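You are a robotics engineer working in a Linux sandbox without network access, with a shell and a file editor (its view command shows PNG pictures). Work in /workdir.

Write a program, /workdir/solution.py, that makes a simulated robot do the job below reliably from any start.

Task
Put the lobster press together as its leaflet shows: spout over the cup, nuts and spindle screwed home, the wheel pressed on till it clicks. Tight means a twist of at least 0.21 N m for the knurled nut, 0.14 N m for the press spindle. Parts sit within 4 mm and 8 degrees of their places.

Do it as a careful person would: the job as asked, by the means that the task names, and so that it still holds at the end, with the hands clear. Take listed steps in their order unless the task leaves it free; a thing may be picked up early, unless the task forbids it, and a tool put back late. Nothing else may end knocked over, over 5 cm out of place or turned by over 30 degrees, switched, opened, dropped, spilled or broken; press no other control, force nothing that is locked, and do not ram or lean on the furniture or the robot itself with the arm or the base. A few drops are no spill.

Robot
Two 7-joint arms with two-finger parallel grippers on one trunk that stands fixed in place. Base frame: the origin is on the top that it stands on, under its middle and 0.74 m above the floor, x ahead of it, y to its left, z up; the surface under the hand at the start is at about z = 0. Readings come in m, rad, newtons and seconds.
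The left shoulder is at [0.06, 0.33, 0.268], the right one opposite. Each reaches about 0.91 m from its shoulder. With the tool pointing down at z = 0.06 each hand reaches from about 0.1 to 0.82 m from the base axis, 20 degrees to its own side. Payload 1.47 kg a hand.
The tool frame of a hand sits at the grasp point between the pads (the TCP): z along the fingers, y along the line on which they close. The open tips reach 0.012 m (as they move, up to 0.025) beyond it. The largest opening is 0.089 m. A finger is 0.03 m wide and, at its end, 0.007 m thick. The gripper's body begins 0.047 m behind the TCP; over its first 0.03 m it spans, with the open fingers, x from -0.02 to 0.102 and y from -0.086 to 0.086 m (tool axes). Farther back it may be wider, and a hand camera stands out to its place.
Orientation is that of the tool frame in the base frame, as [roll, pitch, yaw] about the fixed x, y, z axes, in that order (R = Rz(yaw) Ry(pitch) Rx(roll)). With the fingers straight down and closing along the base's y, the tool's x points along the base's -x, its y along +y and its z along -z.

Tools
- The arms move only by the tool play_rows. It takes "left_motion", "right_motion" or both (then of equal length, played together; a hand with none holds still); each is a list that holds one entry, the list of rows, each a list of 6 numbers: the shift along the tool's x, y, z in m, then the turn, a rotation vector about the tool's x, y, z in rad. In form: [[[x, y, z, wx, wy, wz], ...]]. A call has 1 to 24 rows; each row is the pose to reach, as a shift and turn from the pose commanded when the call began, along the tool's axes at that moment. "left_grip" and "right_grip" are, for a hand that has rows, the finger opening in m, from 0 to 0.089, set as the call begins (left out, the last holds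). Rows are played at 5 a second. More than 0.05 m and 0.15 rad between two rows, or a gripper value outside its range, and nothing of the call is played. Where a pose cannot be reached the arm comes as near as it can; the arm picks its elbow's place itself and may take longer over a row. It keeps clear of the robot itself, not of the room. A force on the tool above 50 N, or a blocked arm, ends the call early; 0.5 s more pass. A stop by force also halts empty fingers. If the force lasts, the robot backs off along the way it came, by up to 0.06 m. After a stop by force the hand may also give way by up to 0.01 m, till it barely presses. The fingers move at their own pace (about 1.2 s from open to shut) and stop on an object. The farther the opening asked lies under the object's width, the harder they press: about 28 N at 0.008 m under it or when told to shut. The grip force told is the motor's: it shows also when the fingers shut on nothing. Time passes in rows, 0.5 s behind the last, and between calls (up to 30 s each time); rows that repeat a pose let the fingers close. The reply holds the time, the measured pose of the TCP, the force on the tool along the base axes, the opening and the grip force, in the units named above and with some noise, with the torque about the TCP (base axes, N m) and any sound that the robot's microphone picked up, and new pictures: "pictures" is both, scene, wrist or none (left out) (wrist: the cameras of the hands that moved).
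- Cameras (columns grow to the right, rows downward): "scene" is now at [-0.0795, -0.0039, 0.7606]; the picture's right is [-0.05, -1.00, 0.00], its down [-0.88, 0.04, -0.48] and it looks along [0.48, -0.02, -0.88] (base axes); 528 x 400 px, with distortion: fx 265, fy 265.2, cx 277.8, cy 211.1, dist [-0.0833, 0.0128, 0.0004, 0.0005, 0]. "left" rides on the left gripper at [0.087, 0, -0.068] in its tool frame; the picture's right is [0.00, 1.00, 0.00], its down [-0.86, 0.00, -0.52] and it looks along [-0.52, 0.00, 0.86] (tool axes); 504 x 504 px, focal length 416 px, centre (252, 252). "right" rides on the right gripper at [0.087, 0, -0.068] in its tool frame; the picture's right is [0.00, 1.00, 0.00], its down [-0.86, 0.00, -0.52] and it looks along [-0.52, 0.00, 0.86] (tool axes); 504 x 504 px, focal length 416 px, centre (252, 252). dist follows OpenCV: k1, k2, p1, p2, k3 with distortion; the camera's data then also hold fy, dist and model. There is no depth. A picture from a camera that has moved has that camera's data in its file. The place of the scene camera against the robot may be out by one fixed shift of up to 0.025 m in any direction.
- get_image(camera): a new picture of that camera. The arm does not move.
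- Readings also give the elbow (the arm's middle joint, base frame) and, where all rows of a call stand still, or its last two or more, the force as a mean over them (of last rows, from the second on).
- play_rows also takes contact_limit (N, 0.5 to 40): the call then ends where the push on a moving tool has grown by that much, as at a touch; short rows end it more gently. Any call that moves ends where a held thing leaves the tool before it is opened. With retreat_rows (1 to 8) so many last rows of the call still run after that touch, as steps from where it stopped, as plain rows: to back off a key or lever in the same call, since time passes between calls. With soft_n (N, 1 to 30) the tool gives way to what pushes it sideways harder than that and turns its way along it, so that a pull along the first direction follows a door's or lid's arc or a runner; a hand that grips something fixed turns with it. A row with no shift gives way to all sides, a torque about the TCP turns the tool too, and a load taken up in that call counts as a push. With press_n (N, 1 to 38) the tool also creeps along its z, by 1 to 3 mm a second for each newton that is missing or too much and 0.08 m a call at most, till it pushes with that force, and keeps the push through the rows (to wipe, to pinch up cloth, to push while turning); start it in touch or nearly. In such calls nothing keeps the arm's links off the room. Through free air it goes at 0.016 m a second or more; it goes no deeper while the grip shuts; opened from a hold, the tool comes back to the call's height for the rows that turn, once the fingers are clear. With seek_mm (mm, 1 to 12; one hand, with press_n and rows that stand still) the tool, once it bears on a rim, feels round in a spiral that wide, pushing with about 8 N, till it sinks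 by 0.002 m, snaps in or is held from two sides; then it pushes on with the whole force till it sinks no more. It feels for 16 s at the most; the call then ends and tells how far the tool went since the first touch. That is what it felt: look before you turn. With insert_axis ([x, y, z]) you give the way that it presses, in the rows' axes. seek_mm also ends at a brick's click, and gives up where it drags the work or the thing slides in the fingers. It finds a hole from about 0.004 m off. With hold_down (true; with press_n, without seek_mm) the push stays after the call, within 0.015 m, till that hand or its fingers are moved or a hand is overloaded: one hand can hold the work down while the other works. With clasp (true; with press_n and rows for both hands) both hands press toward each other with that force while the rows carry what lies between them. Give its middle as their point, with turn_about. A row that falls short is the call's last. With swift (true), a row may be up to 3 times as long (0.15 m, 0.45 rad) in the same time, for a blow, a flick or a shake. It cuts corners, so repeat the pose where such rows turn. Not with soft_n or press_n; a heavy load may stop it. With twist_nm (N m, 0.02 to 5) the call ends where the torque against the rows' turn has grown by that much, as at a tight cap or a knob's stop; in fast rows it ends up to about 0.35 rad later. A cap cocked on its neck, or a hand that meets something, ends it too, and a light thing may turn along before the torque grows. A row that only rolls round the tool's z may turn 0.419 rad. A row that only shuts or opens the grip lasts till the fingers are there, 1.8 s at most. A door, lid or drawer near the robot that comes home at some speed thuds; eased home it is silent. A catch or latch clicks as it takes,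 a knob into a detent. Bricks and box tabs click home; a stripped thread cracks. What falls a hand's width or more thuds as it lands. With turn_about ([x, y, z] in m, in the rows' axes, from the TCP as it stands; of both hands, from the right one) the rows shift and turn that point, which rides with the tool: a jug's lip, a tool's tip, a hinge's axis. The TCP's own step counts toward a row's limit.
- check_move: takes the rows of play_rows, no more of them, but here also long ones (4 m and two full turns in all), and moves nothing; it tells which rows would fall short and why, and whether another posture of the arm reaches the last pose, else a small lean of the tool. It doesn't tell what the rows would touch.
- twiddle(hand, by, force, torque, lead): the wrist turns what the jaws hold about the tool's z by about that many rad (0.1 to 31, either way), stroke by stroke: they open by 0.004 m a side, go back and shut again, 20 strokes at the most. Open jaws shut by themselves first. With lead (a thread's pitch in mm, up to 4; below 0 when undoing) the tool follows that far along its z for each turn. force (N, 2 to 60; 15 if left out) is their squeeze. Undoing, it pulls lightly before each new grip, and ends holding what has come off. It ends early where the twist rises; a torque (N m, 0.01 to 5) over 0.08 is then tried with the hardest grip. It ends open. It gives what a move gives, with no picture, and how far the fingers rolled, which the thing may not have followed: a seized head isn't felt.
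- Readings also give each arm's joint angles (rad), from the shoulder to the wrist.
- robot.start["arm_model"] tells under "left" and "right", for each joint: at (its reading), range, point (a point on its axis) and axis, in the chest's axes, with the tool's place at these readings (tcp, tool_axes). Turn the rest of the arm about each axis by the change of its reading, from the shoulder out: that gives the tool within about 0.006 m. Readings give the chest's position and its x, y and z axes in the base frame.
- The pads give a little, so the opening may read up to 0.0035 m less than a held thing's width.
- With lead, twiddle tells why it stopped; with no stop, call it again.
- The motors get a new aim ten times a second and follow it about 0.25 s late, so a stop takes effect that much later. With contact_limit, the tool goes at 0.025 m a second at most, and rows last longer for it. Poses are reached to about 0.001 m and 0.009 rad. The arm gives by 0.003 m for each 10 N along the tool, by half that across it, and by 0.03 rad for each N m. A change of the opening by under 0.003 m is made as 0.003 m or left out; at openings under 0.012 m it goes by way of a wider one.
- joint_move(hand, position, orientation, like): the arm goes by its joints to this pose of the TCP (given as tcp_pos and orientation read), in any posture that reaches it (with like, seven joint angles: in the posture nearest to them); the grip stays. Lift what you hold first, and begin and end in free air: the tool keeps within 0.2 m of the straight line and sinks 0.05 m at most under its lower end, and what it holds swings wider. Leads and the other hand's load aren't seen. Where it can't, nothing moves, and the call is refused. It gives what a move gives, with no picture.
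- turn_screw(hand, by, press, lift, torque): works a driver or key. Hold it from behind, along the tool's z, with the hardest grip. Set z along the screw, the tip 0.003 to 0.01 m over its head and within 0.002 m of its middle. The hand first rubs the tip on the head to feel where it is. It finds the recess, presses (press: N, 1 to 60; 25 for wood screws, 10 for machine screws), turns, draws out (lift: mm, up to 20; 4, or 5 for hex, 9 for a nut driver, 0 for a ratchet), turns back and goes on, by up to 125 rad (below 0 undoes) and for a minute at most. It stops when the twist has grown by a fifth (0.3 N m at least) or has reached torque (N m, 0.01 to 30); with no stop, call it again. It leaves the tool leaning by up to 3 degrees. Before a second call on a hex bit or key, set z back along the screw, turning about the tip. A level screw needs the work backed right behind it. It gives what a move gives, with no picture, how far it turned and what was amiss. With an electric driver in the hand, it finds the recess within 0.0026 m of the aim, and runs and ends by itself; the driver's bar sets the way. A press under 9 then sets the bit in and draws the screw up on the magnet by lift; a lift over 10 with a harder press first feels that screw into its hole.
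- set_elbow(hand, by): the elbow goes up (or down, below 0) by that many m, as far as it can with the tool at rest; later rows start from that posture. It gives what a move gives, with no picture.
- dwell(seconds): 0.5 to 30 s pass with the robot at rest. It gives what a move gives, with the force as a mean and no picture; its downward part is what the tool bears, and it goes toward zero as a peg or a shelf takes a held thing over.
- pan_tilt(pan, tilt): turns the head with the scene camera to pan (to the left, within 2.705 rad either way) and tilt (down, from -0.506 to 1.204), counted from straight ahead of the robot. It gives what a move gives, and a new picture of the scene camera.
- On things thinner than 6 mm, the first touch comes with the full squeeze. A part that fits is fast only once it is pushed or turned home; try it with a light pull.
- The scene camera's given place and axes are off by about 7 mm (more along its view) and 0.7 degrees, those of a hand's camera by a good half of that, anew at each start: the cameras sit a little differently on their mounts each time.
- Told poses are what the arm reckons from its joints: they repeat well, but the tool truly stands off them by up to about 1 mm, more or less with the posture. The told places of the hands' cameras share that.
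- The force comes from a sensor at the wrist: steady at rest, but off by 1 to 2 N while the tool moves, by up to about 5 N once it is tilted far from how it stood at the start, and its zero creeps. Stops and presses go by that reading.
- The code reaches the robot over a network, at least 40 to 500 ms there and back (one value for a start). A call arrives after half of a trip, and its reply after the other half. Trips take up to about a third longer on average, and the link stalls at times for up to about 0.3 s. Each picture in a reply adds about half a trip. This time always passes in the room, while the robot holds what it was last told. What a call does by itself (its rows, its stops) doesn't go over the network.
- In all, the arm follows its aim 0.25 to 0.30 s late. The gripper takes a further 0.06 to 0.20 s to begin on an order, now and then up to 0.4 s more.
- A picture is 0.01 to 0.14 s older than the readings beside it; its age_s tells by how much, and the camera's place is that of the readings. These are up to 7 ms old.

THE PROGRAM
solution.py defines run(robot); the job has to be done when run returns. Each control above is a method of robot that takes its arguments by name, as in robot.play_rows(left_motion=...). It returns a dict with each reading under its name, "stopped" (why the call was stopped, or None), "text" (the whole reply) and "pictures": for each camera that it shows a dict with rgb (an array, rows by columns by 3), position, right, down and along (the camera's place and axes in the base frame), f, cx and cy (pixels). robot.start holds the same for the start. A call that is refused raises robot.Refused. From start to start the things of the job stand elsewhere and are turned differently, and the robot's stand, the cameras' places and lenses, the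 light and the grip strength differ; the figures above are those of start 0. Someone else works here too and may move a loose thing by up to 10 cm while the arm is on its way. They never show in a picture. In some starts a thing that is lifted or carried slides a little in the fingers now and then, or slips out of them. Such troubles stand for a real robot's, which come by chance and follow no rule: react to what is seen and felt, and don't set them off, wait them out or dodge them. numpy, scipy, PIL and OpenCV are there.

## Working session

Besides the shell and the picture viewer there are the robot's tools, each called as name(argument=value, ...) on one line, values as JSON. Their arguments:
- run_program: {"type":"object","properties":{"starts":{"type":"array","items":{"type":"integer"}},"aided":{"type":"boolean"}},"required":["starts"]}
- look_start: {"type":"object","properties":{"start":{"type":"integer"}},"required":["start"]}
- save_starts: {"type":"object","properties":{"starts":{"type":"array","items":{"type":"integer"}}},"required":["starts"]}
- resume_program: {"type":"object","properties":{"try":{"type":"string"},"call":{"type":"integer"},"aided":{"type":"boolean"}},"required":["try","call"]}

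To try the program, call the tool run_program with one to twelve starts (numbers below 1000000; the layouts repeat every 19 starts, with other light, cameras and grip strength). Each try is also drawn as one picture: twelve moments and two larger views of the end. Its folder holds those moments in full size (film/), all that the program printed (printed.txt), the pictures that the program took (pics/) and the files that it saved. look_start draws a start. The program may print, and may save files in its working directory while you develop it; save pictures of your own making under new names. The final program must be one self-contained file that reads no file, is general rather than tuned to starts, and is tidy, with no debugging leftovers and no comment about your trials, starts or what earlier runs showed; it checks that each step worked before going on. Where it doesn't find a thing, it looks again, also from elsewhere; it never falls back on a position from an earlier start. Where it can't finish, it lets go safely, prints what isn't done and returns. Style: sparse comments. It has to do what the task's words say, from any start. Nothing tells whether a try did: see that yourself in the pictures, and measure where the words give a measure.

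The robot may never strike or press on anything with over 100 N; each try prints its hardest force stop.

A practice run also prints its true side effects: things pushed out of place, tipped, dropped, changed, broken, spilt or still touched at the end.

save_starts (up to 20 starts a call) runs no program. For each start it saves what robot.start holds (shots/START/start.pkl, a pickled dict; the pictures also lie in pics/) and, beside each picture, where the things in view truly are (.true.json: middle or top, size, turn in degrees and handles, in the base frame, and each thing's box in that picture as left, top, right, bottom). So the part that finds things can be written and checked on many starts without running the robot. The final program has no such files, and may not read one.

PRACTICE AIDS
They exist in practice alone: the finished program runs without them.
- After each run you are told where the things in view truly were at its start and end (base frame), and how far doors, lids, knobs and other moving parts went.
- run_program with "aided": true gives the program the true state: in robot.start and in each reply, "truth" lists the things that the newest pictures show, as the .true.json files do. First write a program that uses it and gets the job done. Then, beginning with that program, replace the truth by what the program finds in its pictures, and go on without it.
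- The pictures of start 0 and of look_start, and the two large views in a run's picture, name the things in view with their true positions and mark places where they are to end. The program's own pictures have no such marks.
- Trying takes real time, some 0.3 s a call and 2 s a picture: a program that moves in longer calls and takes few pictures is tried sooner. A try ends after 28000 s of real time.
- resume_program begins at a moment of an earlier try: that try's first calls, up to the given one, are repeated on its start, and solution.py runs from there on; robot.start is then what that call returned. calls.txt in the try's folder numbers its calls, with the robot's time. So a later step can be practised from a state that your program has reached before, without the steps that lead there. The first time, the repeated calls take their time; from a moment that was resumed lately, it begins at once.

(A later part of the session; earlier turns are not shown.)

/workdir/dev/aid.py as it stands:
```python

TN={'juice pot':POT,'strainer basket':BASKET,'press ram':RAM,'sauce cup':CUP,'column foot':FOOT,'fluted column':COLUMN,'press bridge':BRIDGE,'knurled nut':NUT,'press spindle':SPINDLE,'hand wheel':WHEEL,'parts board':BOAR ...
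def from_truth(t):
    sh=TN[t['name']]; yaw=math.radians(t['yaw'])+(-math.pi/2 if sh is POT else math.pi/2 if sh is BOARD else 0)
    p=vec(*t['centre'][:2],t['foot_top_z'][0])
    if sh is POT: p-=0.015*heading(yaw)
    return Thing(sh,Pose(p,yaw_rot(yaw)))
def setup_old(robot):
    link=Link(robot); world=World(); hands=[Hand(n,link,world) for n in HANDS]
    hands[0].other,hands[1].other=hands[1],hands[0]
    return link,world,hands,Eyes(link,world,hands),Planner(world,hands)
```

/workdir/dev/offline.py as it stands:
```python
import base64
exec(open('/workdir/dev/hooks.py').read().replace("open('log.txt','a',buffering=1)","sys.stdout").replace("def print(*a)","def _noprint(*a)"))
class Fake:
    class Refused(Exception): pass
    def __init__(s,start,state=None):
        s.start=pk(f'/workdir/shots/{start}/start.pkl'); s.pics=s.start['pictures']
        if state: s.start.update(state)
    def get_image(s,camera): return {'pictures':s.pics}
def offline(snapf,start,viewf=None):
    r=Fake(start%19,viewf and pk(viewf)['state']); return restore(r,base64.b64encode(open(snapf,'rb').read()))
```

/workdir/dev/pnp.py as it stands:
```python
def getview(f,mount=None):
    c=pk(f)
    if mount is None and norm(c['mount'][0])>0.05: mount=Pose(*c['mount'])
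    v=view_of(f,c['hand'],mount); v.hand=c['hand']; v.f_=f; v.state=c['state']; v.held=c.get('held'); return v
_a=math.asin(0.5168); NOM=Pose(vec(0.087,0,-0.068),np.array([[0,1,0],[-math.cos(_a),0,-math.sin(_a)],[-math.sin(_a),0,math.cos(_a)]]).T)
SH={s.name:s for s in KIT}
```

```bash
cd /workdir && cat src/g_eyes.py && cat tmp/v.py dev/hooks.py
```

```text
# ---------------------------------------------------------------- finding things

FIRMLY_HELD = vec(0.0005, 0.0003, 0.002, 0.003, 0.003, 0.003)
LOOSELY_HELD = vec(0.003, 0.0006, 0.003, 0.01, 0.06, 0.01)
SEATED = vec(0.001, 0.001, 0.001, 0.005, 0.005, 0.04)
FINGER_EDGES = [[(15, 46.4, 11.5), (15, 50.4, 11.5)], [(12, 44.4, 11.2), (-11, 44.4, 11.2)],
                [(-14.05, 44.4, 8.2), (-14.05, 44.4, -8.8)], [(15, 52.2, 10), (15, 52.2, -4)]]
FINGERS = Shape("fingers", [Tube([(0, 0, -60), (0, 0, -61)], 0.1)],
                [np.array(edge) * [1, side, 1] for edge in FINGER_EDGES for side in (-1, 1)], math.tau, 1)


def mount_by_fingers(views, mount):
    """Shifts the camera so that the wide-open fingers are where all the pictures show them."""
    lens = copy.copy(views[0])
    lens.pose = mount
    field = np.mean([v.field / np.sqrt(norm(v.field)[..., None] + 1e-9) for v in views], 0)
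    field = cv2.GaussianBlur(field.astype(np.float32), (0, 0), 1.2)
    points, along = (np.vstack(x) for x in zip(*FINGERS.creases))
    tx, ty = unit(lens.project(points + 1e-4 * along) - lens.project(points)).T
    across, deep = np.arange(-13, 13.1, 0.5) * MM, np.arange(-12, 12.1, 1.0) * MM
    shifts = np.stack(np.meshgrid(across, across, deep), -1).reshape(-1, 3) @ mount.R.T
    scores = []
    for some in np.array_split(shifts, 16):
        found = sample(field, lens.project(points - some[:, None]))
        scores.append(found[..., 0] @ (ty * ty - tx * tx) - found[..., 1] @ (2 * tx * ty))
    return mount.shifted(shifts[np.concatenate(scores).argmax()])


def calibrate(views, base, mount):
    """Fits the camera's mount and the base's pose together, to the fingers and the base as seen from several sides.
    Also tells how well each view agrees."""
    loose = vec(0.004, 0.004, 0.004, 0.006, 0.006, 0.006, 0.02, 0.02, 0.0005, 0.001, 0.001, 0.03)
    x = np.zeros(12)
    near = [copy.copy(v) for v in views]
    for view in near:
        view.free = view.frame

    def posed(x):
        d = x * loose
        camera = nudged(mount, vec(0, 0, 0), d[:6])
        for view, twin in zip(views, near):
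            view.pose, twin.pose = view.tool @ camera, camera
        return camera, [nudged(base, base.p, d[6:])] * len(views) + [Pose()] * len(near)

    for spread in (6, 4.5, 3, 2, 1.5, 1.2, 1, 0.8, 0.7):
        pose = posed(x)[1][0]
        traces = [Trace(v, BASE, pose, math.ceil(2.2 * spread + 1), v.cover) for v in views]
        traces += [Trace(v, FINGERS, Pose(), 3) for v in near]
        slopes = [[t.shift(p) / 0.01 for t, p in zip(traces, posed(x + 0.01 * e)[1])] for e in np.eye(12)]
        x = settle(traces, [np.stack(s, 1) for s in zip(*slopes)], x, [spread] * 3)
    camera, poses = posed(x)
    scores = np.array([t.weight @ t.support(p) / (t.weight.sum() + 2) for t, p in zip(traces, poses)])
    return camera, poses[0], np.minimum(scores[:len(views)], scores[len(views):].max())


def vantage(target, distance, yaw, lean=0.0):
    """The tool pose that puts the target in the open part of the hand camera's picture."""
    R = tool_down(yaw, lean)
    return Pose(target - R @ (CAMERA + distance * vec(-0.39, 0, 0.92)), R)


class Chart:
    """How much each spot of the bench still needs looking at."""

    def __init__(self, world, hands, near, spread):
        spots = np.stack(np.meshgrid(np.arange(-0.05, 0.9, 0.025), np.arange(-1, 1, 0.025), [0.012]), -1).reshape(-1, 3)
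        spots[:, 2] += world.floor(spots)
        spots = spots[~np.isnan(spots[:, 2])]
        room = np.min([MAST.distance(spots), *(norm((spots - hand.arm.foot)[:, :2]) - 0.06 for hand in hands)], 0)
        behind = (np.abs(world.leaflet.pose.local(spots) - [0.2, 0, 0]) < [0.2, 0.21, 1]).all(1)
        self.world, self.hands, self.spots = world, hands, spots[(room > 0.015) & ~behind]
        self.need = 1 / (1 + (norm((self.spots - near)[:, :2]) / spread) ** 3)

    def framed(self, view, points):
        inside = np.abs(view.project(points) - view.centre).max(1) < view.centre.min() - 25
        return inside & view.shows(points) & (norm(points - view.pose.p) < 0.56)

    def visible(self, view, points):
        seen = self.framed(view, points)
        for cover in [view.robot, *self.world.things()]:
            seen[seen] = ~cover.hides(points[seen], view.pose.p)
        return seen

    def mark(self, view):
        self.need[self.framed(view, self.spots)] *= 0.7
        self.need[self.visible(view, self.spots)] *= 0.1

    def outlooks(self, suspect):
        """Hands and tool poses, first those that show the suspect from a new side and the most of what is needed."""
        points, need, targets = self.spots, self.need, []
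        if suspect is None:
            for spot in points[np.argsort(-need)[:500]]:
                if all(norm(spot - t) > 0.09 for t in targets):
                    targets.append(spot)
        else:
            targets = [suspect.middle + 0.05 * heading(a) for a in np.arange(4) * math.pi / 2] + [suspect.middle]
            points, need = np.vstack([points, suspect.dots[::8]]), np.r_[need, np.full(len(suspect.dots[::8]), 15.0)]
        options = []
        for hand, target, yaw in itertools.product(self.hands, targets, np.arange(12) * math.pi / 6):
            pose = vantage(target, 0.4 if suspect is None else 0.36, yaw)
            if 0.22 < norm((pose.p - hand.arm.foot)[:2]) < 0.62 and self.world.walls(pose.p) > 0.1:
                lens = copy.copy(hand.lens)
                lens.pose = pose @ hand.mount
                if suspect is None or all(parallax([lens, v], suspect.middle) > 0.4 for v in suspect.backers):
                    shift, turn = hand.pose.gap_to(pose)
                    ease = 1 / (1 + 0.3 * shift + 0.08 * turn + 0.4 * hand.parked)
                    options.append((need[self.framed(lens, points)].sum() * ease, ease, lens, hand, pose))
        options.sort(key=lambda o: -o[0])
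        trunks = self.hands[0].trunk() + self.hands[1].trunk()
        for first in range(0, min(len(options), 150), 30):
            for option in options[first:first + 30]:
                option[2].robot = trunks
            rated = sorted(options[first:first + 30], key=lambda o: -need[self.visible(o[2], points)].sum() * o[1])
            yield from (option[3:] for option in rated)


class Eyes:
    def __init__(self, link, world, hands):
        self.link, self.world, self.hands = link, world, hands

    def overview(self, picture):
        view = View(picture, told_pose(picture))
        view.robot = self.hands[0].body() + self.hands[1].body()
        return view

    def find_press(self):
        """Finds the base and the leaflet with the head camera."""
        for pan, tilt in ((None, None), (0, 1.05), (-0.4, 1.0), (0.4, 1.0), (0, 0.8)):
            reply = self.link.call("pan_tilt", pan=pan, tilt=tilt) if tilt else self.link.call("get_image", camera="scene")
            view = self.overview(reply["pictures"]["scene"])
            rests = [Pose(R=yaw_rot(a)) for a in np.arange(-0.36, 0.37, 0.06)]
            hunch = sweep(view, BASE, rests, vec(0.4, 0, 0), 0.45, view.free)[0]
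            if hunch.score > 0.38:
                base = fit([view], BASE, hunch.pose, vec(0.01, 0.01, 0.015, 0.005, 0.005, 0.05), 3, [view.robot])
                rests = [Pose(UP * base.pose.p[2], yaw_rot(base.pose.yaw + a)) for a in np.arange(-0.3, 0.31, 0.03)]
                hunches = sweep(view, LEAFLET, rests, base.pose((0.15, 0, 0)), 0.2, view.free, count=4)
                leaflet = max((fit([view], LEAFLET, h.pose, vec(0.01, 0.01, 0.002, 0.002, 0.002, 0.03), 3, [view.robot])
                               for h in hunches), key=lambda t: t.score)
                if leaflet.score > 0.4:
                    for thing in (base, leaflet):
                        thing.pose = Pose(thing.pose.p * [1, 1, 0], yaw_rot(thing.pose.yaw))
                    self.world.base, self.world.leaflet, self.world.doubt = base, leaflet, 0.03
                    return
        raise Setback("the press is not in sight")

    def visit(self, hand, poses):
        """Takes a picture from the first of the poses that the hand can get to."""
        outline, other = hand.outline(WIDE), hand.other.parked_body()
        roomy = (p for p in poses if self.world.clearance(outline.at(p))[0] > 0.03 and hand.strain([p], other, 1.6) < 1.6)
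        for pose in itertools.islice(roomy, 3):
            hand.other.park()
            with suppress(Setback):
                hand.travel(pose, grip=WIDE)
                return hand.look()
        return None

    def calibrate(self, hand):
        """Measures the hand's camera and the base in three views, replacing any view that disagrees."""
        world, views, scores = self.world, [], [0.0]
        target, rough = world.base.pose((-0.025, 0, 0.03)), world.base.pose
        rests = [Pose(R=yaw_rot(rough.yaw + a)) for a in (-0.04, -0.02, 0, 0.02, 0.04)]
        for _ in range(6):
            if len(views) == 3:
                views.pop(np.argmin(scores))
            free = [a for a in np.arange(0, math.tau, 0.26) if all(abs(wrap(a - v.tool.yaw)) > 1.4 for v in views)]
            free.sort(key=lambda a: abs(wrap(a - hand.pose.yaw)))
            views += filter(None, [self.visit(hand, [vantage(target, d, a + math.pi) for a in free for d in (0.4, 0.46)])])
            if len(views) < 2:
                continue
            mount = mount_by_fingers(views, hand.mount)
            for view in views:
                view.mount_on(view.tool, mount, view.gap)
                view.cover = [view.robot, world.leaflet]
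            found = [sweep(v, BASE, rests, rough.p, 0.07, v.free, slack=4)[0].pose.p for v in views]
            mount, site, scores = calibrate(views, Pose(np.median(found, 0), rough.R), mount)
            log("  calibrate", hand.name, scores, site.p)
            if len(views) == 3 and min(scores) > 0.72:
                break
        if np.median(scores) < 0.55:
            raise Setback("the press doesn't look as expected")
        hand.mount, hand.site, hand.lens = mount, site, views[0]
        level = Pose(site.p * [1, 1, 0], yaw_rot(site.yaw))
        world.leaflet.pose = level @ rough.inv() @ world.leaflet.pose
        world.base.pose, world.doubt = level, 0.0
        return views

    def search(self, near, spread, views=(), upset=(), limit=16):
        """Looks over the bench, from `near` outward, until nothing is missing."""
        spotter, chart, checked = Spotter(self.world), Chart(self.world, self.hands, near, spread), []
        spotter.views = list(views)
        for view in views:
            chart.mark(view)
            spotter.study(view, upset)
        for _ in range(limit):
            if not any(map(spotter.wanted, (BOARD, *KIT))):
                return
            suspect = max((s for s in spotter.suspects if sum(norm(s.middle - p) < 0.03 for p in checked) < 2),
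                          key=lambda s: s.score, default=None)
            if suspect is not None:
                checked.append(suspect.middle)
            views = (self.visit(hand, [pose]) for hand, pose in chart.outlooks(suspect))
            view = next((v for v in views if v is not None), None)
            if view is not None:
                chart.mark(view)
                spotter.views.append(view)
                spotter.study(view, upset)

    def confirm(self, part, view):
        """Measures a loose part anew from close by; False if it is no longer there."""
        spotter, shape, views = Spotter(self.world), part.shape, [*part.close_views[-3:], view]
        starts = [part]
        if len(views) == 1:
            rest = part.pose.shifted(-part.middle * [1, 1, 0])
            starts += sweep(view, shape, [rest], part.middle, 0.025, view.free, slack=3, count=1)
        found = max((spotter.refine(views, t, 6 if len(views) == 1 else 3, part) for t in starts), key=lambda t: t.evidence)
        if shape is POT:
            found = spotter.refine(views, spotter.with_spout(views, found), 3, part)
        log("   confirm", (found.middle - part.middle) * 1000, found.score, found.scores, found.tilt, found.seen, view.n)
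        if min(found.score, found.scores[-1] + 0.05) < 0.48 or not coloured_right(view, found):
            return False
        part.pose, part.close_views = found.pose, views
        return True

    def check_hold(self, hand):
        """Measures how the held part sits between the pads: it may have sunk, or also turned."""
        view, shape, tool = hand.look(), hand.held.shape, hand.pose
        expected, pinch, plumb = tool @ hand.held.pose, tool((0, 0, 0.017)), swing(tool.axis, -UP) @ tool.R
        sunk = max((fit([view], shape, expected.raised(-dz), FIRMLY_HELD, 3, frame=plumb, about=pinch)
                    for dz in (0, 0.003, 0.006)), key=lambda t: t.evidence)
        shifts = np.stack(np.meshgrid(np.arange(-14, 15), [0], np.arange(-14, 23)), -1).reshape(-1, 3) * MM @ tool.R.T
        hunches = []
        for tip in np.arange(-10, 11) * 0.03 if sunk.score < 0.58 else ():
            pose = expected.turned(rot(tip * tool.R[:, 1]), pinch)
            score = scan(view, view.votes(3) * view.free, pose, [x[::2] for x in shape.edges(pose.local(view.pose.p))], shifts)
            hunches.append(Thing(shape, pose.shifted(shifts[score.argmax()]), score.max()))
        starts = [sunk, *sorted(hunches, key=lambda t: -t.score)[:4]]
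        slid = max((fit([view], shape, t.pose, LOOSELY_HELD, 5, frame=tool.R, about=pinch) for t in starts),
                   key=lambda t: t.evidence)
        for f in (sunk, slid):
            d = tool.inv() @ f.pose
            log("   inhand", (d(shape.middle) - hand.held.middle) * 1000, rotvec(d.R @ hand.held.pose.R.T) * 1000, f.score, f.evidence, view.n)
        found = slid if slid.score > max(sunk.score + 0.07, 0.55) and slid.evidence > sunk.evidence else sunk
        hand.held.pose = tool.inv() @ found.pose

    def inspect(self, hand, shape, place):
        """The part that should sit at the place, as it shows from where the hand is or else from two more sides."""
        goal, covers, views = hand.site @ place, self.world.things(), []
        for turn in (None, 2.1, -2.1):
            if turn is None:
                views.append(hand.look())
            else:
                yaws = views[0].tool.yaw + math.pi + turn + vec(0, 0.5, -0.5, 1, -1)
                views += filter(None, [self.visit(hand, [vantage(goal(shape.middle), d, a) for a in yaws for d in (0.25, 0.36)])])
            covers = [t for t in covers if t.pose.gap_to(goal)[0] > 0.02 or t.shape is not shape]
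            seated = fit(views, shape, goal, SEATED, 4, covers)
            log("   inspect", (seated.pose.p - goal.p) * 1000, seated.pose.gap_to(goal)[1], seated.score, seated.seen, views[-1].n)
            if seated.score > 0.55:
                return seated
        starts = [goal.raised(dz) for dz in (0, 0.005, 0.01)]
        return max((fit(views, shape, pose, PROPPED, 8, covers) for pose in starts), key=lambda t: t.evidence)
# usage: v.py run n1 n2 ... : shows views with the held part (as planned) overlaid
exec(open('dev/data.py').read())
S={s.name:s for s in KIT}
def getview(run,n):
    c=pk(f'runs/{run}/v{n:03d}.pkl'); s=c['state']; hand=c['hand']
    tool=Pose(s[hand+'_tcp_pos'],Rotation.from_euler('xyz',s[hand+'_orientation']).as_matrix()); mount=Pose(*c['mount'])
    v=View(c,tool@mount); v.mount_on(tool,mount,s[hand+'_finger_gap']); v.n=n; v.truth=c.get('truth'); v.state=s; v.hand=hand
    v.held=c.get('held') and Thing(S[c['held'][0]],tool@Pose(*c['held'][1:])); v.cover=[]
    return v
if __name__=='__main__' and len(sys.argv)>2:
    ims=[]
    for n in sys.argv[2:]:
        v=getview(sys.argv[1],int(n)); im=overlay(v,[v.held] if v.held else [],sc=1.0); cv2.putText(im,n,(3,14),0,0.5,(0,255,255),1); ims.append(im)
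    montage(ims,min(3,len(ims)))


# ---- dev hooks
import pickle, time
_T0=time.process_time()
def _r(x): return np.round(x,4 if np.abs(x).max(initial=0)<1 else 1).tolist() if isinstance(x,np.ndarray) else (round(float(x),3) if isinstance(x,(float,np.floating)) else x)
_LOG=open('log.txt','a',buffering=1)
def log(*a): _print(*[_r(x) for x in a],file=_LOG)
_print=print
def print(*a): _print(*a,'#',_c[0]); log('!!',*a,'#',_c[0])
_look=Hand.look; _n=[0]
def _look2(self,*a,**k):
    v=_look(self,*a,**k); st=self.link.state; _n[0]+=1; v.n=_n[0]
    pickle.dump(dict(st['pictures'][self.name],truth=st.get('truth'),hand=self.name,mount=(self.mount.p,self.mount.R),call=_c[0],
        held=self.held and (self.held.shape.name,self.held.pose.p,self.held.pose.R),
        state={k:v for k,v in st.items() if k not in('pictures','truth')}),open(f'v{_n[0]:03d}.pkl','wb'))
    return v
Hand.look=_look2
_call=Link.call; _c=[0]
def _call2(self,control,**k):
    _c[0]+=1
    try: r=_call(self,control,**k)
    except Setback as e:
        log('  REFUSED',_c[0],control,str(e)[:150]); raise
    st=r.get('stopped')
    if (st and 'changed by as much' not in st and control!='twiddle') or r.get('heard'): log('  call',_c[0],control,'t',self.state['clock'],str(st)[:200],r.get('heard'))
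    for l in extra(r.get('text','')):
        if 'out of reach' in l: log('  call',_c[0],l[:200])
    return r
Link.call=_call2
def note(hand,tag,end=None):
    s=hand.link.state; t=s.get('text','')
    log('   ',tag,'#',_c[0],'t',s['clock'],None if end is None else ((hand.pose.p-end.p)*1000).round(1),None if end is None else (rotvec(hand.pose.R@end.R.T)*1000).round(),'F',hand.reading('contact_force'),'gap',hand.gap*1000,[l[:16] if 'changed by as much' in l else l[:200] for l in extra(t)])
def extra(t): return [l for l in t.split('\n') if not l.startswith(('left_','right_','clock','chest','head pan','left joints','right joints'))]
def snap(job,**more):
    w=job.world; P=lambda p:(p.p,p.R); T=lambda t:t and (t.shape.name,P(t.pose))
    pickle.dump(dict(arm=job.link.state['arm_model'],base=T(w.base),board=T(w.board),leaflet=T(w.leaflet),loose=[T(t) for t in w.loose],placed=[T(t) for t in w.placed],
      hands=[(P(h.mount),h.site and P(h.site),T(h.held),h.parked) for h in job.hands],more=more,
      seated={STEPS.index(s):w.placed.index(t) for s,t in job.seated.items()},done=[STEPS.index(s) for s in job.done]),open(f's{_c[0]:03d}.pkl','wb'))
def restore(robot,blob):
    import base64; d=pickle.loads(base64.b64decode(blob)); S={s.name:s for s in [*KIT,BASE,BOARD,LEAFLET]}; T=lambda t:t and Thing(S[t[0]],Pose(*t[1]))
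    robot.start['arm_model']=d['arm']; robot.start['pictures']={h:robot.get_image(camera=h)['pictures'][h] for h in HANDS}
    job=Job(robot); w=job.world; w.base,w.board,w.leaflet=T(d['base']),T(d['board']),T(d['leaflet']); w.loose=[T(t) for t in d['loose']]; w.placed=[T(t) for t in d['placed']]
    for h,(m,s,held,p) in zip(job.hands,d['hands']):
        h.mount,h.site,h.held,h.parked=Pose(*m),s and Pose(*s),T(held),p
        h.lens=View(robot.start['pictures'][h.name],h.pose@h.mount); h.lens.mount_on(h.pose,h.mount,WIDE); h.pinch=h.gap
    job.seated={STEPS[i]:w.placed[k] for i,k in d.get('seated',{}).items()}; job.done=[STEPS[i] for i in d.get('done',[])]
    return job,d['more']
_search=Eyes.search
def _search2(self,*a,**k):
    n0,t0=_n[0],time.process_time(); before=list(self.world.loose); _search(self,*a,**k)
    log('  search views',n0+1,_n[0],'cpu',time.process_time()-t0,'t',self.link.state['clock'],[(t.shape.name,_r(t.middle*1000),_r(t.tilt),_r(t.score)) for t in self.world.loose if t not in before],'missing',[s.name for s in KIT if self.world.missing(s)])
Eyes.search=_search2
_TN={'juice pot':'pot','strainer basket':'basket','press ram':'ram','sauce cup':'cup','column foot':'foot','fluted column':'column','press bridge':'bridge','knurled nut':'nut','press spindle':'spindle','hand wheel':'wheel'}
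_check=Eyes.check_hold
def _check2(self,hand):
    before=hand.pose@hand.held.pose; _check(self,hand); T=[t for t in self.link.state.get('truth') or [] if _TN.get(t['name'])==hand.held.shape.name]
    if T:
        sh=hand.held.shape; now=hand.pose@hand.held.pose; mid=(sh.skin.min(0)+sh.skin.max(0))/2; t=min(T,key=lambda t:norm(vec(*t['centre'])-now(mid)))
        log('   TRUE-before',(vec(*t['centre'])-before(mid))@hand.pose.R*1000,'TRUE-est',(vec(*t['centre'])-now(mid))@hand.pose.R*1000,'tilt true',t.get('tilt'),'est',round(math.degrees(angle(now.axis,UP)),1))
Eyes.check_hold=_check2
_swing=Hand.swing_to
def _swing2(self,q):
    r=_swing(self,q)
    if r or np.abs(self.q-q).max()>0.05: log('  swing',_c[0],r,(self.q-q))
    return r
Hand.swing_to=_swing2
_travel=Hand.travel
def _travel2(self,*a,**k):
    t0=time.process_time(); _travel(self,*a,**k); room=self.elbow_room(self.q[None])[0]
    if room<0.008 or time.process_time()-t0>4: log('  travel',_c[0],'room',room*1000,'cpu',time.process_time()-t0)
Hand.travel=_travel2
_look3=Hand.look
def _look4(self):
    before=self.pose; v=_look3(self); s,t=before.gap_to(self.pose)
    if s>0.0003 or t>0.002: log('  unsteady',v.n,s*1000,t*1000)
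    return v
Hand.look=_look4
```

```bash
cd /workdir && cat src/j_job.py
```

```text
# ---------------------------------------------------------------- the job

THREAD_PITCH, THREAD_LENGTH = 1.5, 9.3 * MM


class Step:
    """A part's place on the base (mm). It starts to engage `lead` above where it rests before it is made fast."""

    def __init__(self, shape, place, lead, yaw=0.0, torque=0.0):
        self.shape, self.lead, self.torque = shape, lead * MM, torque
        self.place = Pose(vec(*place) * MM, yaw_rot(yaw))
        self.rest = self.place.raised(THREAD_LENGTH if torque else 1.2 * MM if shape is WHEEL else 0.0)


STEPS = [Step(CUP, (-82, 0, 20), 5.5), Step(POT, (0, 0, 20), 5.5, math.pi), Step(BASKET, (0, 0, 24), 62),
         Step(RAM, (0, 0, 28), 78),
         *(Step(FOOT, (0, y, 20), 148) for y in (80, -80)),
         *(Step(COLUMN, (0, y, 38), 130) for y in (80, -80)),
         Step(BRIDGE, (0, 0, 138), 30, math.pi / 2),
         *(Step(NUT, (0, y, 156), 3, torque=0.31) for y in (80, -80)),
         Step(SPINDLE, (0, 0, 127.8), 19, torque=0.21), Step(WHEEL, (0, 0, 170.2), 14.5, math.pi / 2)]


def aligned(hand, goal):
    """The tool pose, near the present one, that puts the held part at the goal."""
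    now, period = hand.pose @ hand.held.pose, hand.held.shape.period
    R = swing(now.axis, goal.axis)
    if period:
        turn = rotvec(goal.R @ (R @ now.R).T) @ goal.axis
        R = rot(goal.axis * ((turn + period / 2) % period - period / 2)) @ R
    return Pose(goal.p, R @ now.R) @ hand.held.pose.inv()


def sits_right(found, goal):
    shift, turn = found.pose.gap_to(goal)
    return found.score > 0.45 and shift < 0.0032 and turn < 0.09


class Job:
    def __init__(self, robot):
        self.link, self.world = Link(robot), World()
        self.hands = [Hand(name, self.link, self.world) for name in HANDS]
        self.hands[0].other, self.hands[1].other = self.hands[1], self.hands[0]
        self.eyes, self.planner = Eyes(self.link, self.world, self.hands), Planner(self.world, self.hands)
        self.lost, self.seated, self.done = [], {}, []

    def survey(self):
        for _ in range(3):
            with self.recovering("bench"):
                self.eyes.find_press()
                views = [view for hand in self.hands for view in self.eyes.calibrate(hand)]
                return self.eyes.search(self.world.base.pose.p, 0.5, views)
        raise Setback("the bench could not be surveyed")

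    def choose(self, step):
        """A plan that takes a part to its place, or else to a handier spot."""
        world, shape = self.world, step.shape
        if not any(t.shape is shape for t in world.loose):
            world.loose = [t for t in world.loose if not (shape in SMALL_BRASS and t.shape in SMALL_BRASS)]
            self.eyes.search(world.base.pose.p, 0.6, upset=[shape], limit=24)
        parts, goal, best = [t for t in world.loose if t.shape is shape], world.base.pose @ step.rest, None
        parts = [t for t in parts if norm((t.pose.p - goal.p)[:2]) < 0.03] or parts
        if not parts:
            raise Setback("is not in sight")
        for part in parts:
            best = self.planner.plan(part, goal, step.lead, best.cost if best else 9.0) or best
        if best is not None:
            return best, True
        for part in parts:
            best = self.planner.staging(part, goal, step.lead) or self.planner.unblocking(part)
            if best is not None:
                return best, False
        self.planner.failed.clear()
        world.loose.remove(parts[0])
        raise Lost(shape, parts[0].middle, "can't be grasped where it seems to be")

    def approach(self, plan):
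        """Brings the open fingers round the part, measuring it on the way."""
        hand, part, planned = plan.hand, plan.part, plan.tool
        hand.other.park()
        hand.travel(backed(planned, 0.11), [backed(planned, 0.03), planned], grip=plan.opening)
        for distance in (0.04, 0.012):
            if not self.eyes.confirm(part, hand.look()):
                self.world.loose.remove(part)
                raise Lost(part.shape, part.middle, "is no longer where it was")
            shift, turn = planned.gap_to(plan.tool)
            if shift > 0.012 or turn > 0.2 or self.planner.finger_room(plan.tool, plan.opening, part) < 0:
                raise Moved("lies otherwise than it seemed")
            if hand.move(backed(plan.tool, distance), step=0.012, contact_limit=6):
                raise Setback("the hand met something")
        if hand.move(plan.tool, step=0.004, contact_limit=5) and hand.pose.gap_to(plan.tool)[0] > 0.003:
            raise Setback("the fingers met something")

    def take(self, plan):
        hand, part = plan.hand, plan.part
        try:
            self.approach(plan)
            hand.grip(0.0)
            note(hand, "gripped", plan.tool)
            if abs(hand.gap - plan.grasp.width) > 0.003:
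                hand.grip(plan.opening)
                raise Setback("the fingers missed it")
        except Setback as trouble:
            if not isinstance(trouble, (Lost, Moved)):
                self.planner.failed.append((hand, plan.tool))
                part.close_views = []
            if hand.pose.gap_to(plan.tool)[0] < 0.08:
                hand.move(backed(hand.pose, 0.07), step=0.02)
            raise
        held, planned = hand.pose.inv() @ part.pose, plan.tool.inv() @ part.pose
        held.p[1] = planned.p[1]
        hand.held, hand.pinch = Thing(part.shape, held), hand.gap
        self.world.loose.remove(part)
        hand.lift()

    def bring(self, hand, goal, lead, end, opening):
        """Holds the part just above the goal; gives the tool pose that will set it there."""
        hand.travel(end.raised(lead + HOVER), [end])
        self.eyes.check_hold(hand)
        end = aligned(hand, goal)
        if self.planner.finger_room(end, opening) < -0.001:
            raise Setback("has slid too far in the fingers")
        way = glide(hand.pose, end.raised(lead + 0.01)) + glide(end.raised(lead + 0.01), end)
        if len(hand.arm.follow(hand.q, way)) <= len(way):
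            hand.travel(end.raised(lead + HOVER), [end])
        hand.move(end.raised(lead + 0.012))
        hand.settle(end.raised(lead + 0.004))
        return end

    def slide_on(self, hand, lead, end):
        """Lowers the held part into its place; False if it stays on the rim."""
        def above():
            return hand.pose.p[2] - end.p[2]

        rim = max(lead - 0.0035, 0.003)
        hand.sink(end.p[2] + max(lead - 0.01, -0.004), 0.002, 6)
        note(hand, "entered", end)
        if above() > rim and lead > 0.004:
            hand.seek(8, 3)
            note(hand, "sought", end)
        if above() > rim + (0.002 if lead < 0.004 else 0):
            return False
        for free_it in (lambda: hand.seek(10, 2), hand.relax) * 2 * (lead > 0.006):
            if above() > 0.008:
                hand.sink(end.p[2] + 0.005, 0.005, 9)
            if above() < 0.008:
                hand.sink(end.p[2] - 0.004, 0.002, 6)
            note(hand, "slid", end)
            if above() < 0.003:
                break
            free_it()
            note(hand, "freed", end)
        return above() < max(0.003, lead - 0.03)

    def insert(self, hand, goal, lead, end, opening):
        for _ in range(3):
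            end = self.bring(hand, goal, lead, end, opening)
            if self.slide_on(hand, lead, end):
                return
            hand.move(hand.pose.raised(end.p[2] + lead + 0.02 - hand.pose.p[2]), step=0.012)
        raise Setback("doesn't go into its place")

    def let_go(self, hand, opening):
        hand.held = None
        hand.grip(opening)
        hand.move(backed(hand.pose, 0.075), step=0.02)

    def set_down(self, hand, goal, end, opening):
        shape = hand.held.shape
        end = self.bring(hand, goal, 0.0, end, opening)
        hand.sink(end.p[2] - 0.006, 0.002, 4)
        self.let_go(hand, opening)
        self.world.loose.append(Thing(shape, goal))

    def put_aside(self, hand):
        """Sets the held part down on a free spot: as it rests well, or failing that as it hangs."""
        shape, planner = hand.held.shape, self.planner
        grasp = Grasp(0.0, hand.held.pose.inv(), hand.pinch, spins_of(shape))
        hand.other.park()
        for goal in itertools.chain(*planner.rests(hand, shape)):
            leave = planner.easiest(hand, planner.stances(shape, goal, grasp), hand.pose, hand.other.body(), lead=0.0)[1]
            if leave is not None:
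                return self.set_down(hand, goal, grasp.on(goal, leave[0]), leave[1])
        self.lay_down(hand)

    def lay_down(self, hand):
        shape, opening = hand.held.shape, hand.pinch + 0.014
        for spot, yaw in itertools.product(self.planner.free_spots(hand, shape), (0, 1.5, -1.5, 3)):
            end = Pose(spot, tool_down(hand.pose.yaw + math.pi + yaw))
            end = end.raised(spot[2] - hand.outline().at(end).lowest()[0])
            if any(hand.arrivals([end.raised(0.06), end])):
                hand.travel(end.raised(0.06), [end])
                hand.sink(end.p[2] - 0.01, 0.003, 4)
                self.let_go(hand, opening)
                self.lost.append(Lost(shape, spot, "was laid down"))
                return
        raise Setback("can't be put down")

    def shift(self, plan):
        self.take(plan)
        self.set_down(plan.hand, plan.goal, plan.grasp.on(plan.goal, plan.end_spin), plan.release)

    def boxed_in(self):
        """The parts that the hands will hardly get at once the parts before them are on the press."""
        for i, step in enumerate(STEPS):
            placed = [Thing(s.shape, self.world.base.pose @ s.place) for s in STEPS[:i]]
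            loose = [t for t in self.world.loose if any(t.shape is s.shape for s in STEPS[i:])]
            for part in loose:
                near = part.shape is step.shape and placed and self.world.base.distance(part.middle[None])[0] < 0.16
                if near and not any(self.planner.imagining(loose, placed).options(part.shape, part.pose, part, 1.1)):
                    yield part

    def make_room(self):
        for _ in range(6):
            with self.recovering("part beside the press"):
                self.tidy_up()
                plans = (self.planner.staging(part) or self.planner.unblocking(part) for part in self.boxed_in())
                plan = next(filter(None, plans), None)
                if plan is None:
                    return
                log("== early", plan.part.shape.name, plan.hand.name, plan.cost, plan.goal.p, "#", _c[0]); snap(self)
                self.shift(plan)

    def put(self, step):
        plan, direct = self.choose(step)
        hand = plan.hand
        log("==", step.shape.name, hand.name, "cost", plan.cost, "lean", angle(plan.grasp.tool.axis, -UP), direct, "#", _c[0]); snap(self)
        if not direct:
            self.shift(plan)
            raise Moved(f"the {plan.part.shape.name} had to be set down elsewhere first")
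        self.take(plan)
        goal = hand.site @ step.rest
        end = plan.grasp.on(goal, plan.end_spin)
        try:
            self.insert(hand, goal, step.lead, end, plan.release)
        except Lost as lost:
            if norm((lost.near - goal.p)[:2]) > 0.015:
                raise
        except Setback:
            self.planner.failed.append((hand, end))
            raise
        self.let_go(hand, plan.release)
        self.accept(hand, step)

    def accept(self, hand, step):
        found, goal = self.eyes.inspect(hand, step.shape, step.rest), hand.site @ step.rest
        if found.score < 0.45:
            raise Lost(step.shape, goal.p, "doesn't show in its place")
        if not sits_right(found, goal):
            self.world.loose.append(found)
            raise Moved("doesn't sit right")
        self.seated[step] = Thing(step.shape, self.world.base.pose @ step.rest)
        self.world.placed.append(self.seated[step])

    def reach_over(self, part, tool_in_part, opening):
        """Brings a hand, pointing straight down, to a part that is on the press."""
        grasp = Grasp(0.0, tool_in_part, opening, np.arange(24) * math.tau / 24)
        stances = [(0.0, grasp.on(part.pose, spin), spin, opening) for spin in grasp.spins]
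        rated = [(*self.planner.easiest(h, stances, h.pose, h.other.parked_body()), h) for h in self.hands]
        _, stance, hand = min(rated, key=lambda r: r[0] + 0.6 * r[2].parked)
        if stance is None:
            raise Setback("is out of reach")
        tool = grasp.on(hand.site @ self.world.base.pose.inv() @ part.pose, stance[0])
        self.planner.failed.append((hand, tool))
        hand.other.park()
        hand.travel(tool.raised(0.04), [tool], grip=opening)
        hand.settle(tool.raised(0.018))
        return hand, tool

    def screw_home(self, step):
        part = self.seated[step]
        _, point, width, past = SCREW_HOLDS[step.shape]
        grip = Pose(vec(*point) * MM + UP * (tip_depth(width * MM) - past * MM), DOWN)
        hand, tool = self.reach_over(part, grip, (width + 14) * MM)
        home = (hand.site @ step.place @ grip).p
        hand.sink(tool.p[2], 0.004, 6)
        tight = 0
        for _ in range(7):
            reply = self.link.call("twiddle", hand=hand.name, by=15.0, lead=THREAD_PITCH, torque=step.torque)
            note(hand, "twiddle", Pose(home, tool.R))
            tight = tight + 1 if "torque" in (reply.get("stopped") or "") else 0
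            if tight == 2:
                break
            pose = hand.pose
            hand.settle(Pose((*home[:2], max(home[2], pose.p[2])), swing(pose.axis, -UP) @ pose.R))
        hand.move(hand.pose.raised(0.06), step=0.02, grip=0.07)
        found = self.eyes.inspect(hand, step.shape, step.place)
        if tight < 2 or found.pose.gap_to(hand.site @ step.place)[0] > 0.003:
            raise Setback("isn't screwed home")
        part.pose = self.world.base.pose @ step.place

    def press_home(self, step):
        """Pushes on the hub with the shut fingers until it clicks."""
        part, quiet = self.seated[step], self.seated[step].quiet
        hand, tool = self.reach_over(part, Pose(UP * (0.027 + tip_depth(0)), DOWN), 0.0)
        hand.sink(tool.p[2] - 0.005, 0.002, 4)
        for force in (20, 30, 38):
            if not any(word in " ".join(self.link.sounds[quiet:]) for word in ("snap", "click")):
                hand.play([hand.pose] * 10, press_n=force)
                note(hand, f"press {force}", tool)
        hand.move(hand.pose.raised(0.06), step=0.02)
        if not any(word in " ".join(self.link.sounds[quiet:]) for word in ("snap", "click")):
            raise Setback("hasn't clicked")

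    def tidy_up(self):
        """Puts down what a hand still holds and looks for what went astray."""
        for hand in self.hands:
            if hand.held is not None:
                self.put_aside(hand)
        while self.lost:
            lost = self.lost.pop()
            self.eyes.search(lost.near, 0.12, upset=[lost.shape], limit=12)

    @contextmanager
    def recovering(self, name):
        try:
            yield
        except (Setback, ValueError, IndexError) as trouble:
            if isinstance(trouble, Lost):
                name = trouble.shape.name
                self.lost.append(trouble)
            print(f"The {name}: {trouble}.")

    def carry_out(self, step):
        self.planner.failed.clear()
        for _ in range(14):
            with self.recovering(step.shape.name):
                self.tidy_up()
                quiet = len(self.link.sounds)
                if step not in self.seated:
                    self.put(step)
                    self.seated[step].quiet = quiet
                if step.torque:
                    self.screw_home(step)
                elif step.shape is WHEEL:
                    self.press_home(step)
                self.done.append(step)
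                return
        raise Setback(f"the {step.shape.name} could not be put in place")

    def review(self):
        """A last look at the two parts that nothing holds in place."""
        hand = min(self.hands, key=lambda h: h.parked)
        target = hand.site((-0.05, 0, 0.05))
        yaws = hand.site.yaw + vec(0, 0.5, -0.5, 1, -1, 1.5, -1.5) + hand.arm.side * 0.4
        self.eyes.visit(hand, [vantage(target, d, yaw, 0.3) for yaw in yaws for d in (0.33, 0.4)])
        for step in STEPS[:2]:
            if not sits_right(self.eyes.inspect(hand, step.shape, step.place), hand.site @ step.place):
                self.done.remove(step)

    def withdraw(self):
        """Leaves both hands empty and clear of the press."""
        for hand in self.hands:
            with self.recovering("last part"):
                if hand.held is not None:
                    self.put_aside(hand)
            with self.recovering("last part"):
                if hand.held is not None:
                    hand.sink(0.0, 0.005, 4)
                    self.let_go(hand, hand.pinch + 0.014)
            with self.recovering(f"{hand.name} arm"):
                if self.world.base is not None:
                    hand.park()


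def run(robot):
    job = Job(robot)
    try:
        job.survey()
        job.make_room()
        for step in STEPS:
            job.carry_out(step)
        with job.recovering("press"):
            job.review()
    except Setback as trouble:
        print(f"Giving up: {trouble}.")
    finally:
        job.withdraw()
    left = [step.shape.name for step in STEPS if step not in job.done]
    print("Not done: " + ", ".join(left) + "." if left else "The press is put together.")
```

```bash
cd /workdir && cat dev/data.py && timeout 500 python tmp/t28.py
```

```text
exec(open('/workdir/dev/all.py').read()); exec(open('/workdir/dev/pnp.py').read()); exec(open('/workdir/dev/offline.py').read()); exec(open('/workdir/dev/aid.py').read())
def dataset(run,snapf=None):
    """job (restored), views, truth dicts"""
    d=f'/workdir/runs/{run}'; n=int(run.split('start')[1])
    job,more=offline(snapf or sorted(glob.glob(d+'/s*.pkl'))[0],n%19); views=[]; truth={}
    H={h.name:h for h in job.hands}
    for f in sorted(glob.glob(d+'/v*.pkl')):
        c=pk(f); h=H[c['hand']]; job.link.state.update(c['state']); job.link.state['pictures']={h.name:c}
        v=View(c,h.pose@h.mount); v.mount_on(h.pose,h.mount,h.gap); v.hand=h.name; v.n=int(f[-7:-4]); v.state=c['state']; v.held=c.get('held'); v.truth=c.get('truth')
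        v.robot=h.other.body()+Balls(h.arm.balls(h.q[None])[:,TRUNK_BALLS],h.arm.radii[TRUNK_BALLS]); views.append(v)
        for t in c.get('truth') or []:
            if t['name'] in TN: truth[(t['name'],tuple(t['centre']))]=t
    return job,views,list(truth.values())
def tcentre(t):
    p=vec(*t['centre'])
    if TN[t['name']] is POT: p-=0.015*heading(math.radians(t['yaw'])-math.pi/2)
    return p
SURVEYS=['016_start1','016_start2']+[f'017_start{i}' for i in (24,25,28,31,32,35)]
021_start1    -1 ( 3.7/14)  -0.6 |   0 ( 1.6/11)  -0.2 |   3 ( 1.4/ 3)  -0.6 |   0 ( 2.3/13)   0.4
021_start12   -2 ( 4.4/12)  -1.6 | -12 ( 0.0/ 0)   0.1 | -12 ( 0.0/ 0)   0.0 |  -7 ( 3.0/11)   0.3
021_start13    2 ( 2.8/14)  -0.4 |   3 ( 2.2/11)  -0.2 |   4 ( 0.6/ 2)   0.7 |   0 ( 4.3/13)   0.0
021_start15    2 ( 3.8/12)  -0.2 | -12 ( 0.0/ 0)   0.2 | -12 ( 0.0/ 0)  -0.2 |   2 ( 3.1/10)  -0.6
021_start16    0 ( 3.3/12)   0.3 | -12 ( 0.0/ 0)   0.2 | -12 ( 0.0/ 0)   0.3 |  -7 ( 2.8/ 8)   0.6
021_start2     1 ( 3.3/12)  -0.0 | -12 ( 0.0/ 0)   0.1 | -12 ( 0.0/ 0)  -0.0 |  -1 ( 3.8/11)  -0.9
021_start4    -1 ( 4.0/12)   0.4 | -12 ( 0.0/ 0)   0.1 | -12 ( 0.0/ 0)  -0.0 |  -8 ( 2.5/ 3)  -0.0
021_start9     0 ( 3.5/12)  -0.3 | -12 ( 0.0/ 0)   0.1 | -12 ( 0.0/ 0)   0.4 |  -7 ( 2.8/ 6)   0.3
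023_start12   -2 ( 4.0/12)  -1.6 | -12 ( 0.0/ 0)  -0.1 | -12 ( 0.0/ 0)   0.4 |  -1 ( 2.4/12)   0.5
023_start16    0 ( 3.3/12)   0.4 | -12 ( 0.0/ 0)  -0.2 | -12 ( 0.0/ 0)   0.2 |   0 ( 2.9/ 7)   0.3
023_start5     0 ( 3.7/12)  -0.1 | -12 ( 0.0/ 0)   0.1 | -12 ( 0.0/ 0)   0.3 |   0 ( 2.1/ 4)  -0.1
024_start10    2 ( 3.2/12)  -0.3 | -12 ( 0.0/ 0)   0.0 | -12 ( 0.0/ 0)  -0.2 |   1 ( 1.9/ 8)  -1.2
024_start11   -1 ( 4.2/14)  -0.8 |   1 ( 2.1/10)   0.6 |   3 ( 1.0/ 3)   0.1 |   2 ( 4.3/13)  -0.5
024_start12   -2 ( 3.6/12)  -1.7 | -12 ( 0.0/ 0)  -0.1 | -12 ( 0.0/ 0)   0.4 |   0 ( 3.2/11)   0.2
024_start14    0 ( 3.4/12)  -0.3 | -12 ( 0.0/ 0)   0.1 | -12 ( 0.0/ 0)   0.2 |  -1 ( 3.0/12)  -0.9
024_start17    0 ( 3.8/12)  -0.1 | -12 ( 0.0/ 0)   0.1 | -12 ( 0.0/ 0)   0.1 |  -7 ( 2.5/ 5)   1.0
024_start18    0 ( 4.7/18)  -0.7 |   2 ( 0.5/ 0)  -0.0 | -12 ( 0.0/ 0)   0.0 |  -1 ( 4.8/14)  -0.4
024_start2     1 ( 3.9/12)   0.1 | -12 ( 0.0/ 0)   0.1 | -12 ( 0.0/ 0)   0.0 |   2 ( 2.6/11)  -0.4
024_start3     2 ( 4.8/14)  -0.6 |   1 ( 1.9/10)   0.4 |   3 ( 1.4/ 3)  -0.1 |   0 ( 4.7/12)   0.1
024_start6    -2 ( 3.8/18)  -1.6 |  -4 ( 2.0/ 5)   0.4 | -12 ( 0.0/ 0)  -0.2 |  -1 ( 8.4/18)  -1.0
024_start7     0 ( 3.7/14)   0.2 |  -1 ( 1.8/10)  -0.3 |  -2 ( 1.0/ 3)  -1.7 |  -1 ( 3.3/12)  -0.7
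024_start8     1 ( 4.2/18)  -0.1 |  -1 ( 1.6/ 3)  -0.8 | -12 ( 0.0/ 0)  -0.2 |   0 ( 5.6/18)  -0.4
024_start9    -1 ( 3.0/12)  -0.6 | -12 ( 0.0/ 0)   0.2 | -12 ( 0.0/ 0)   0.4 |  -8 ( 2.6/ 6)  -0.5
```

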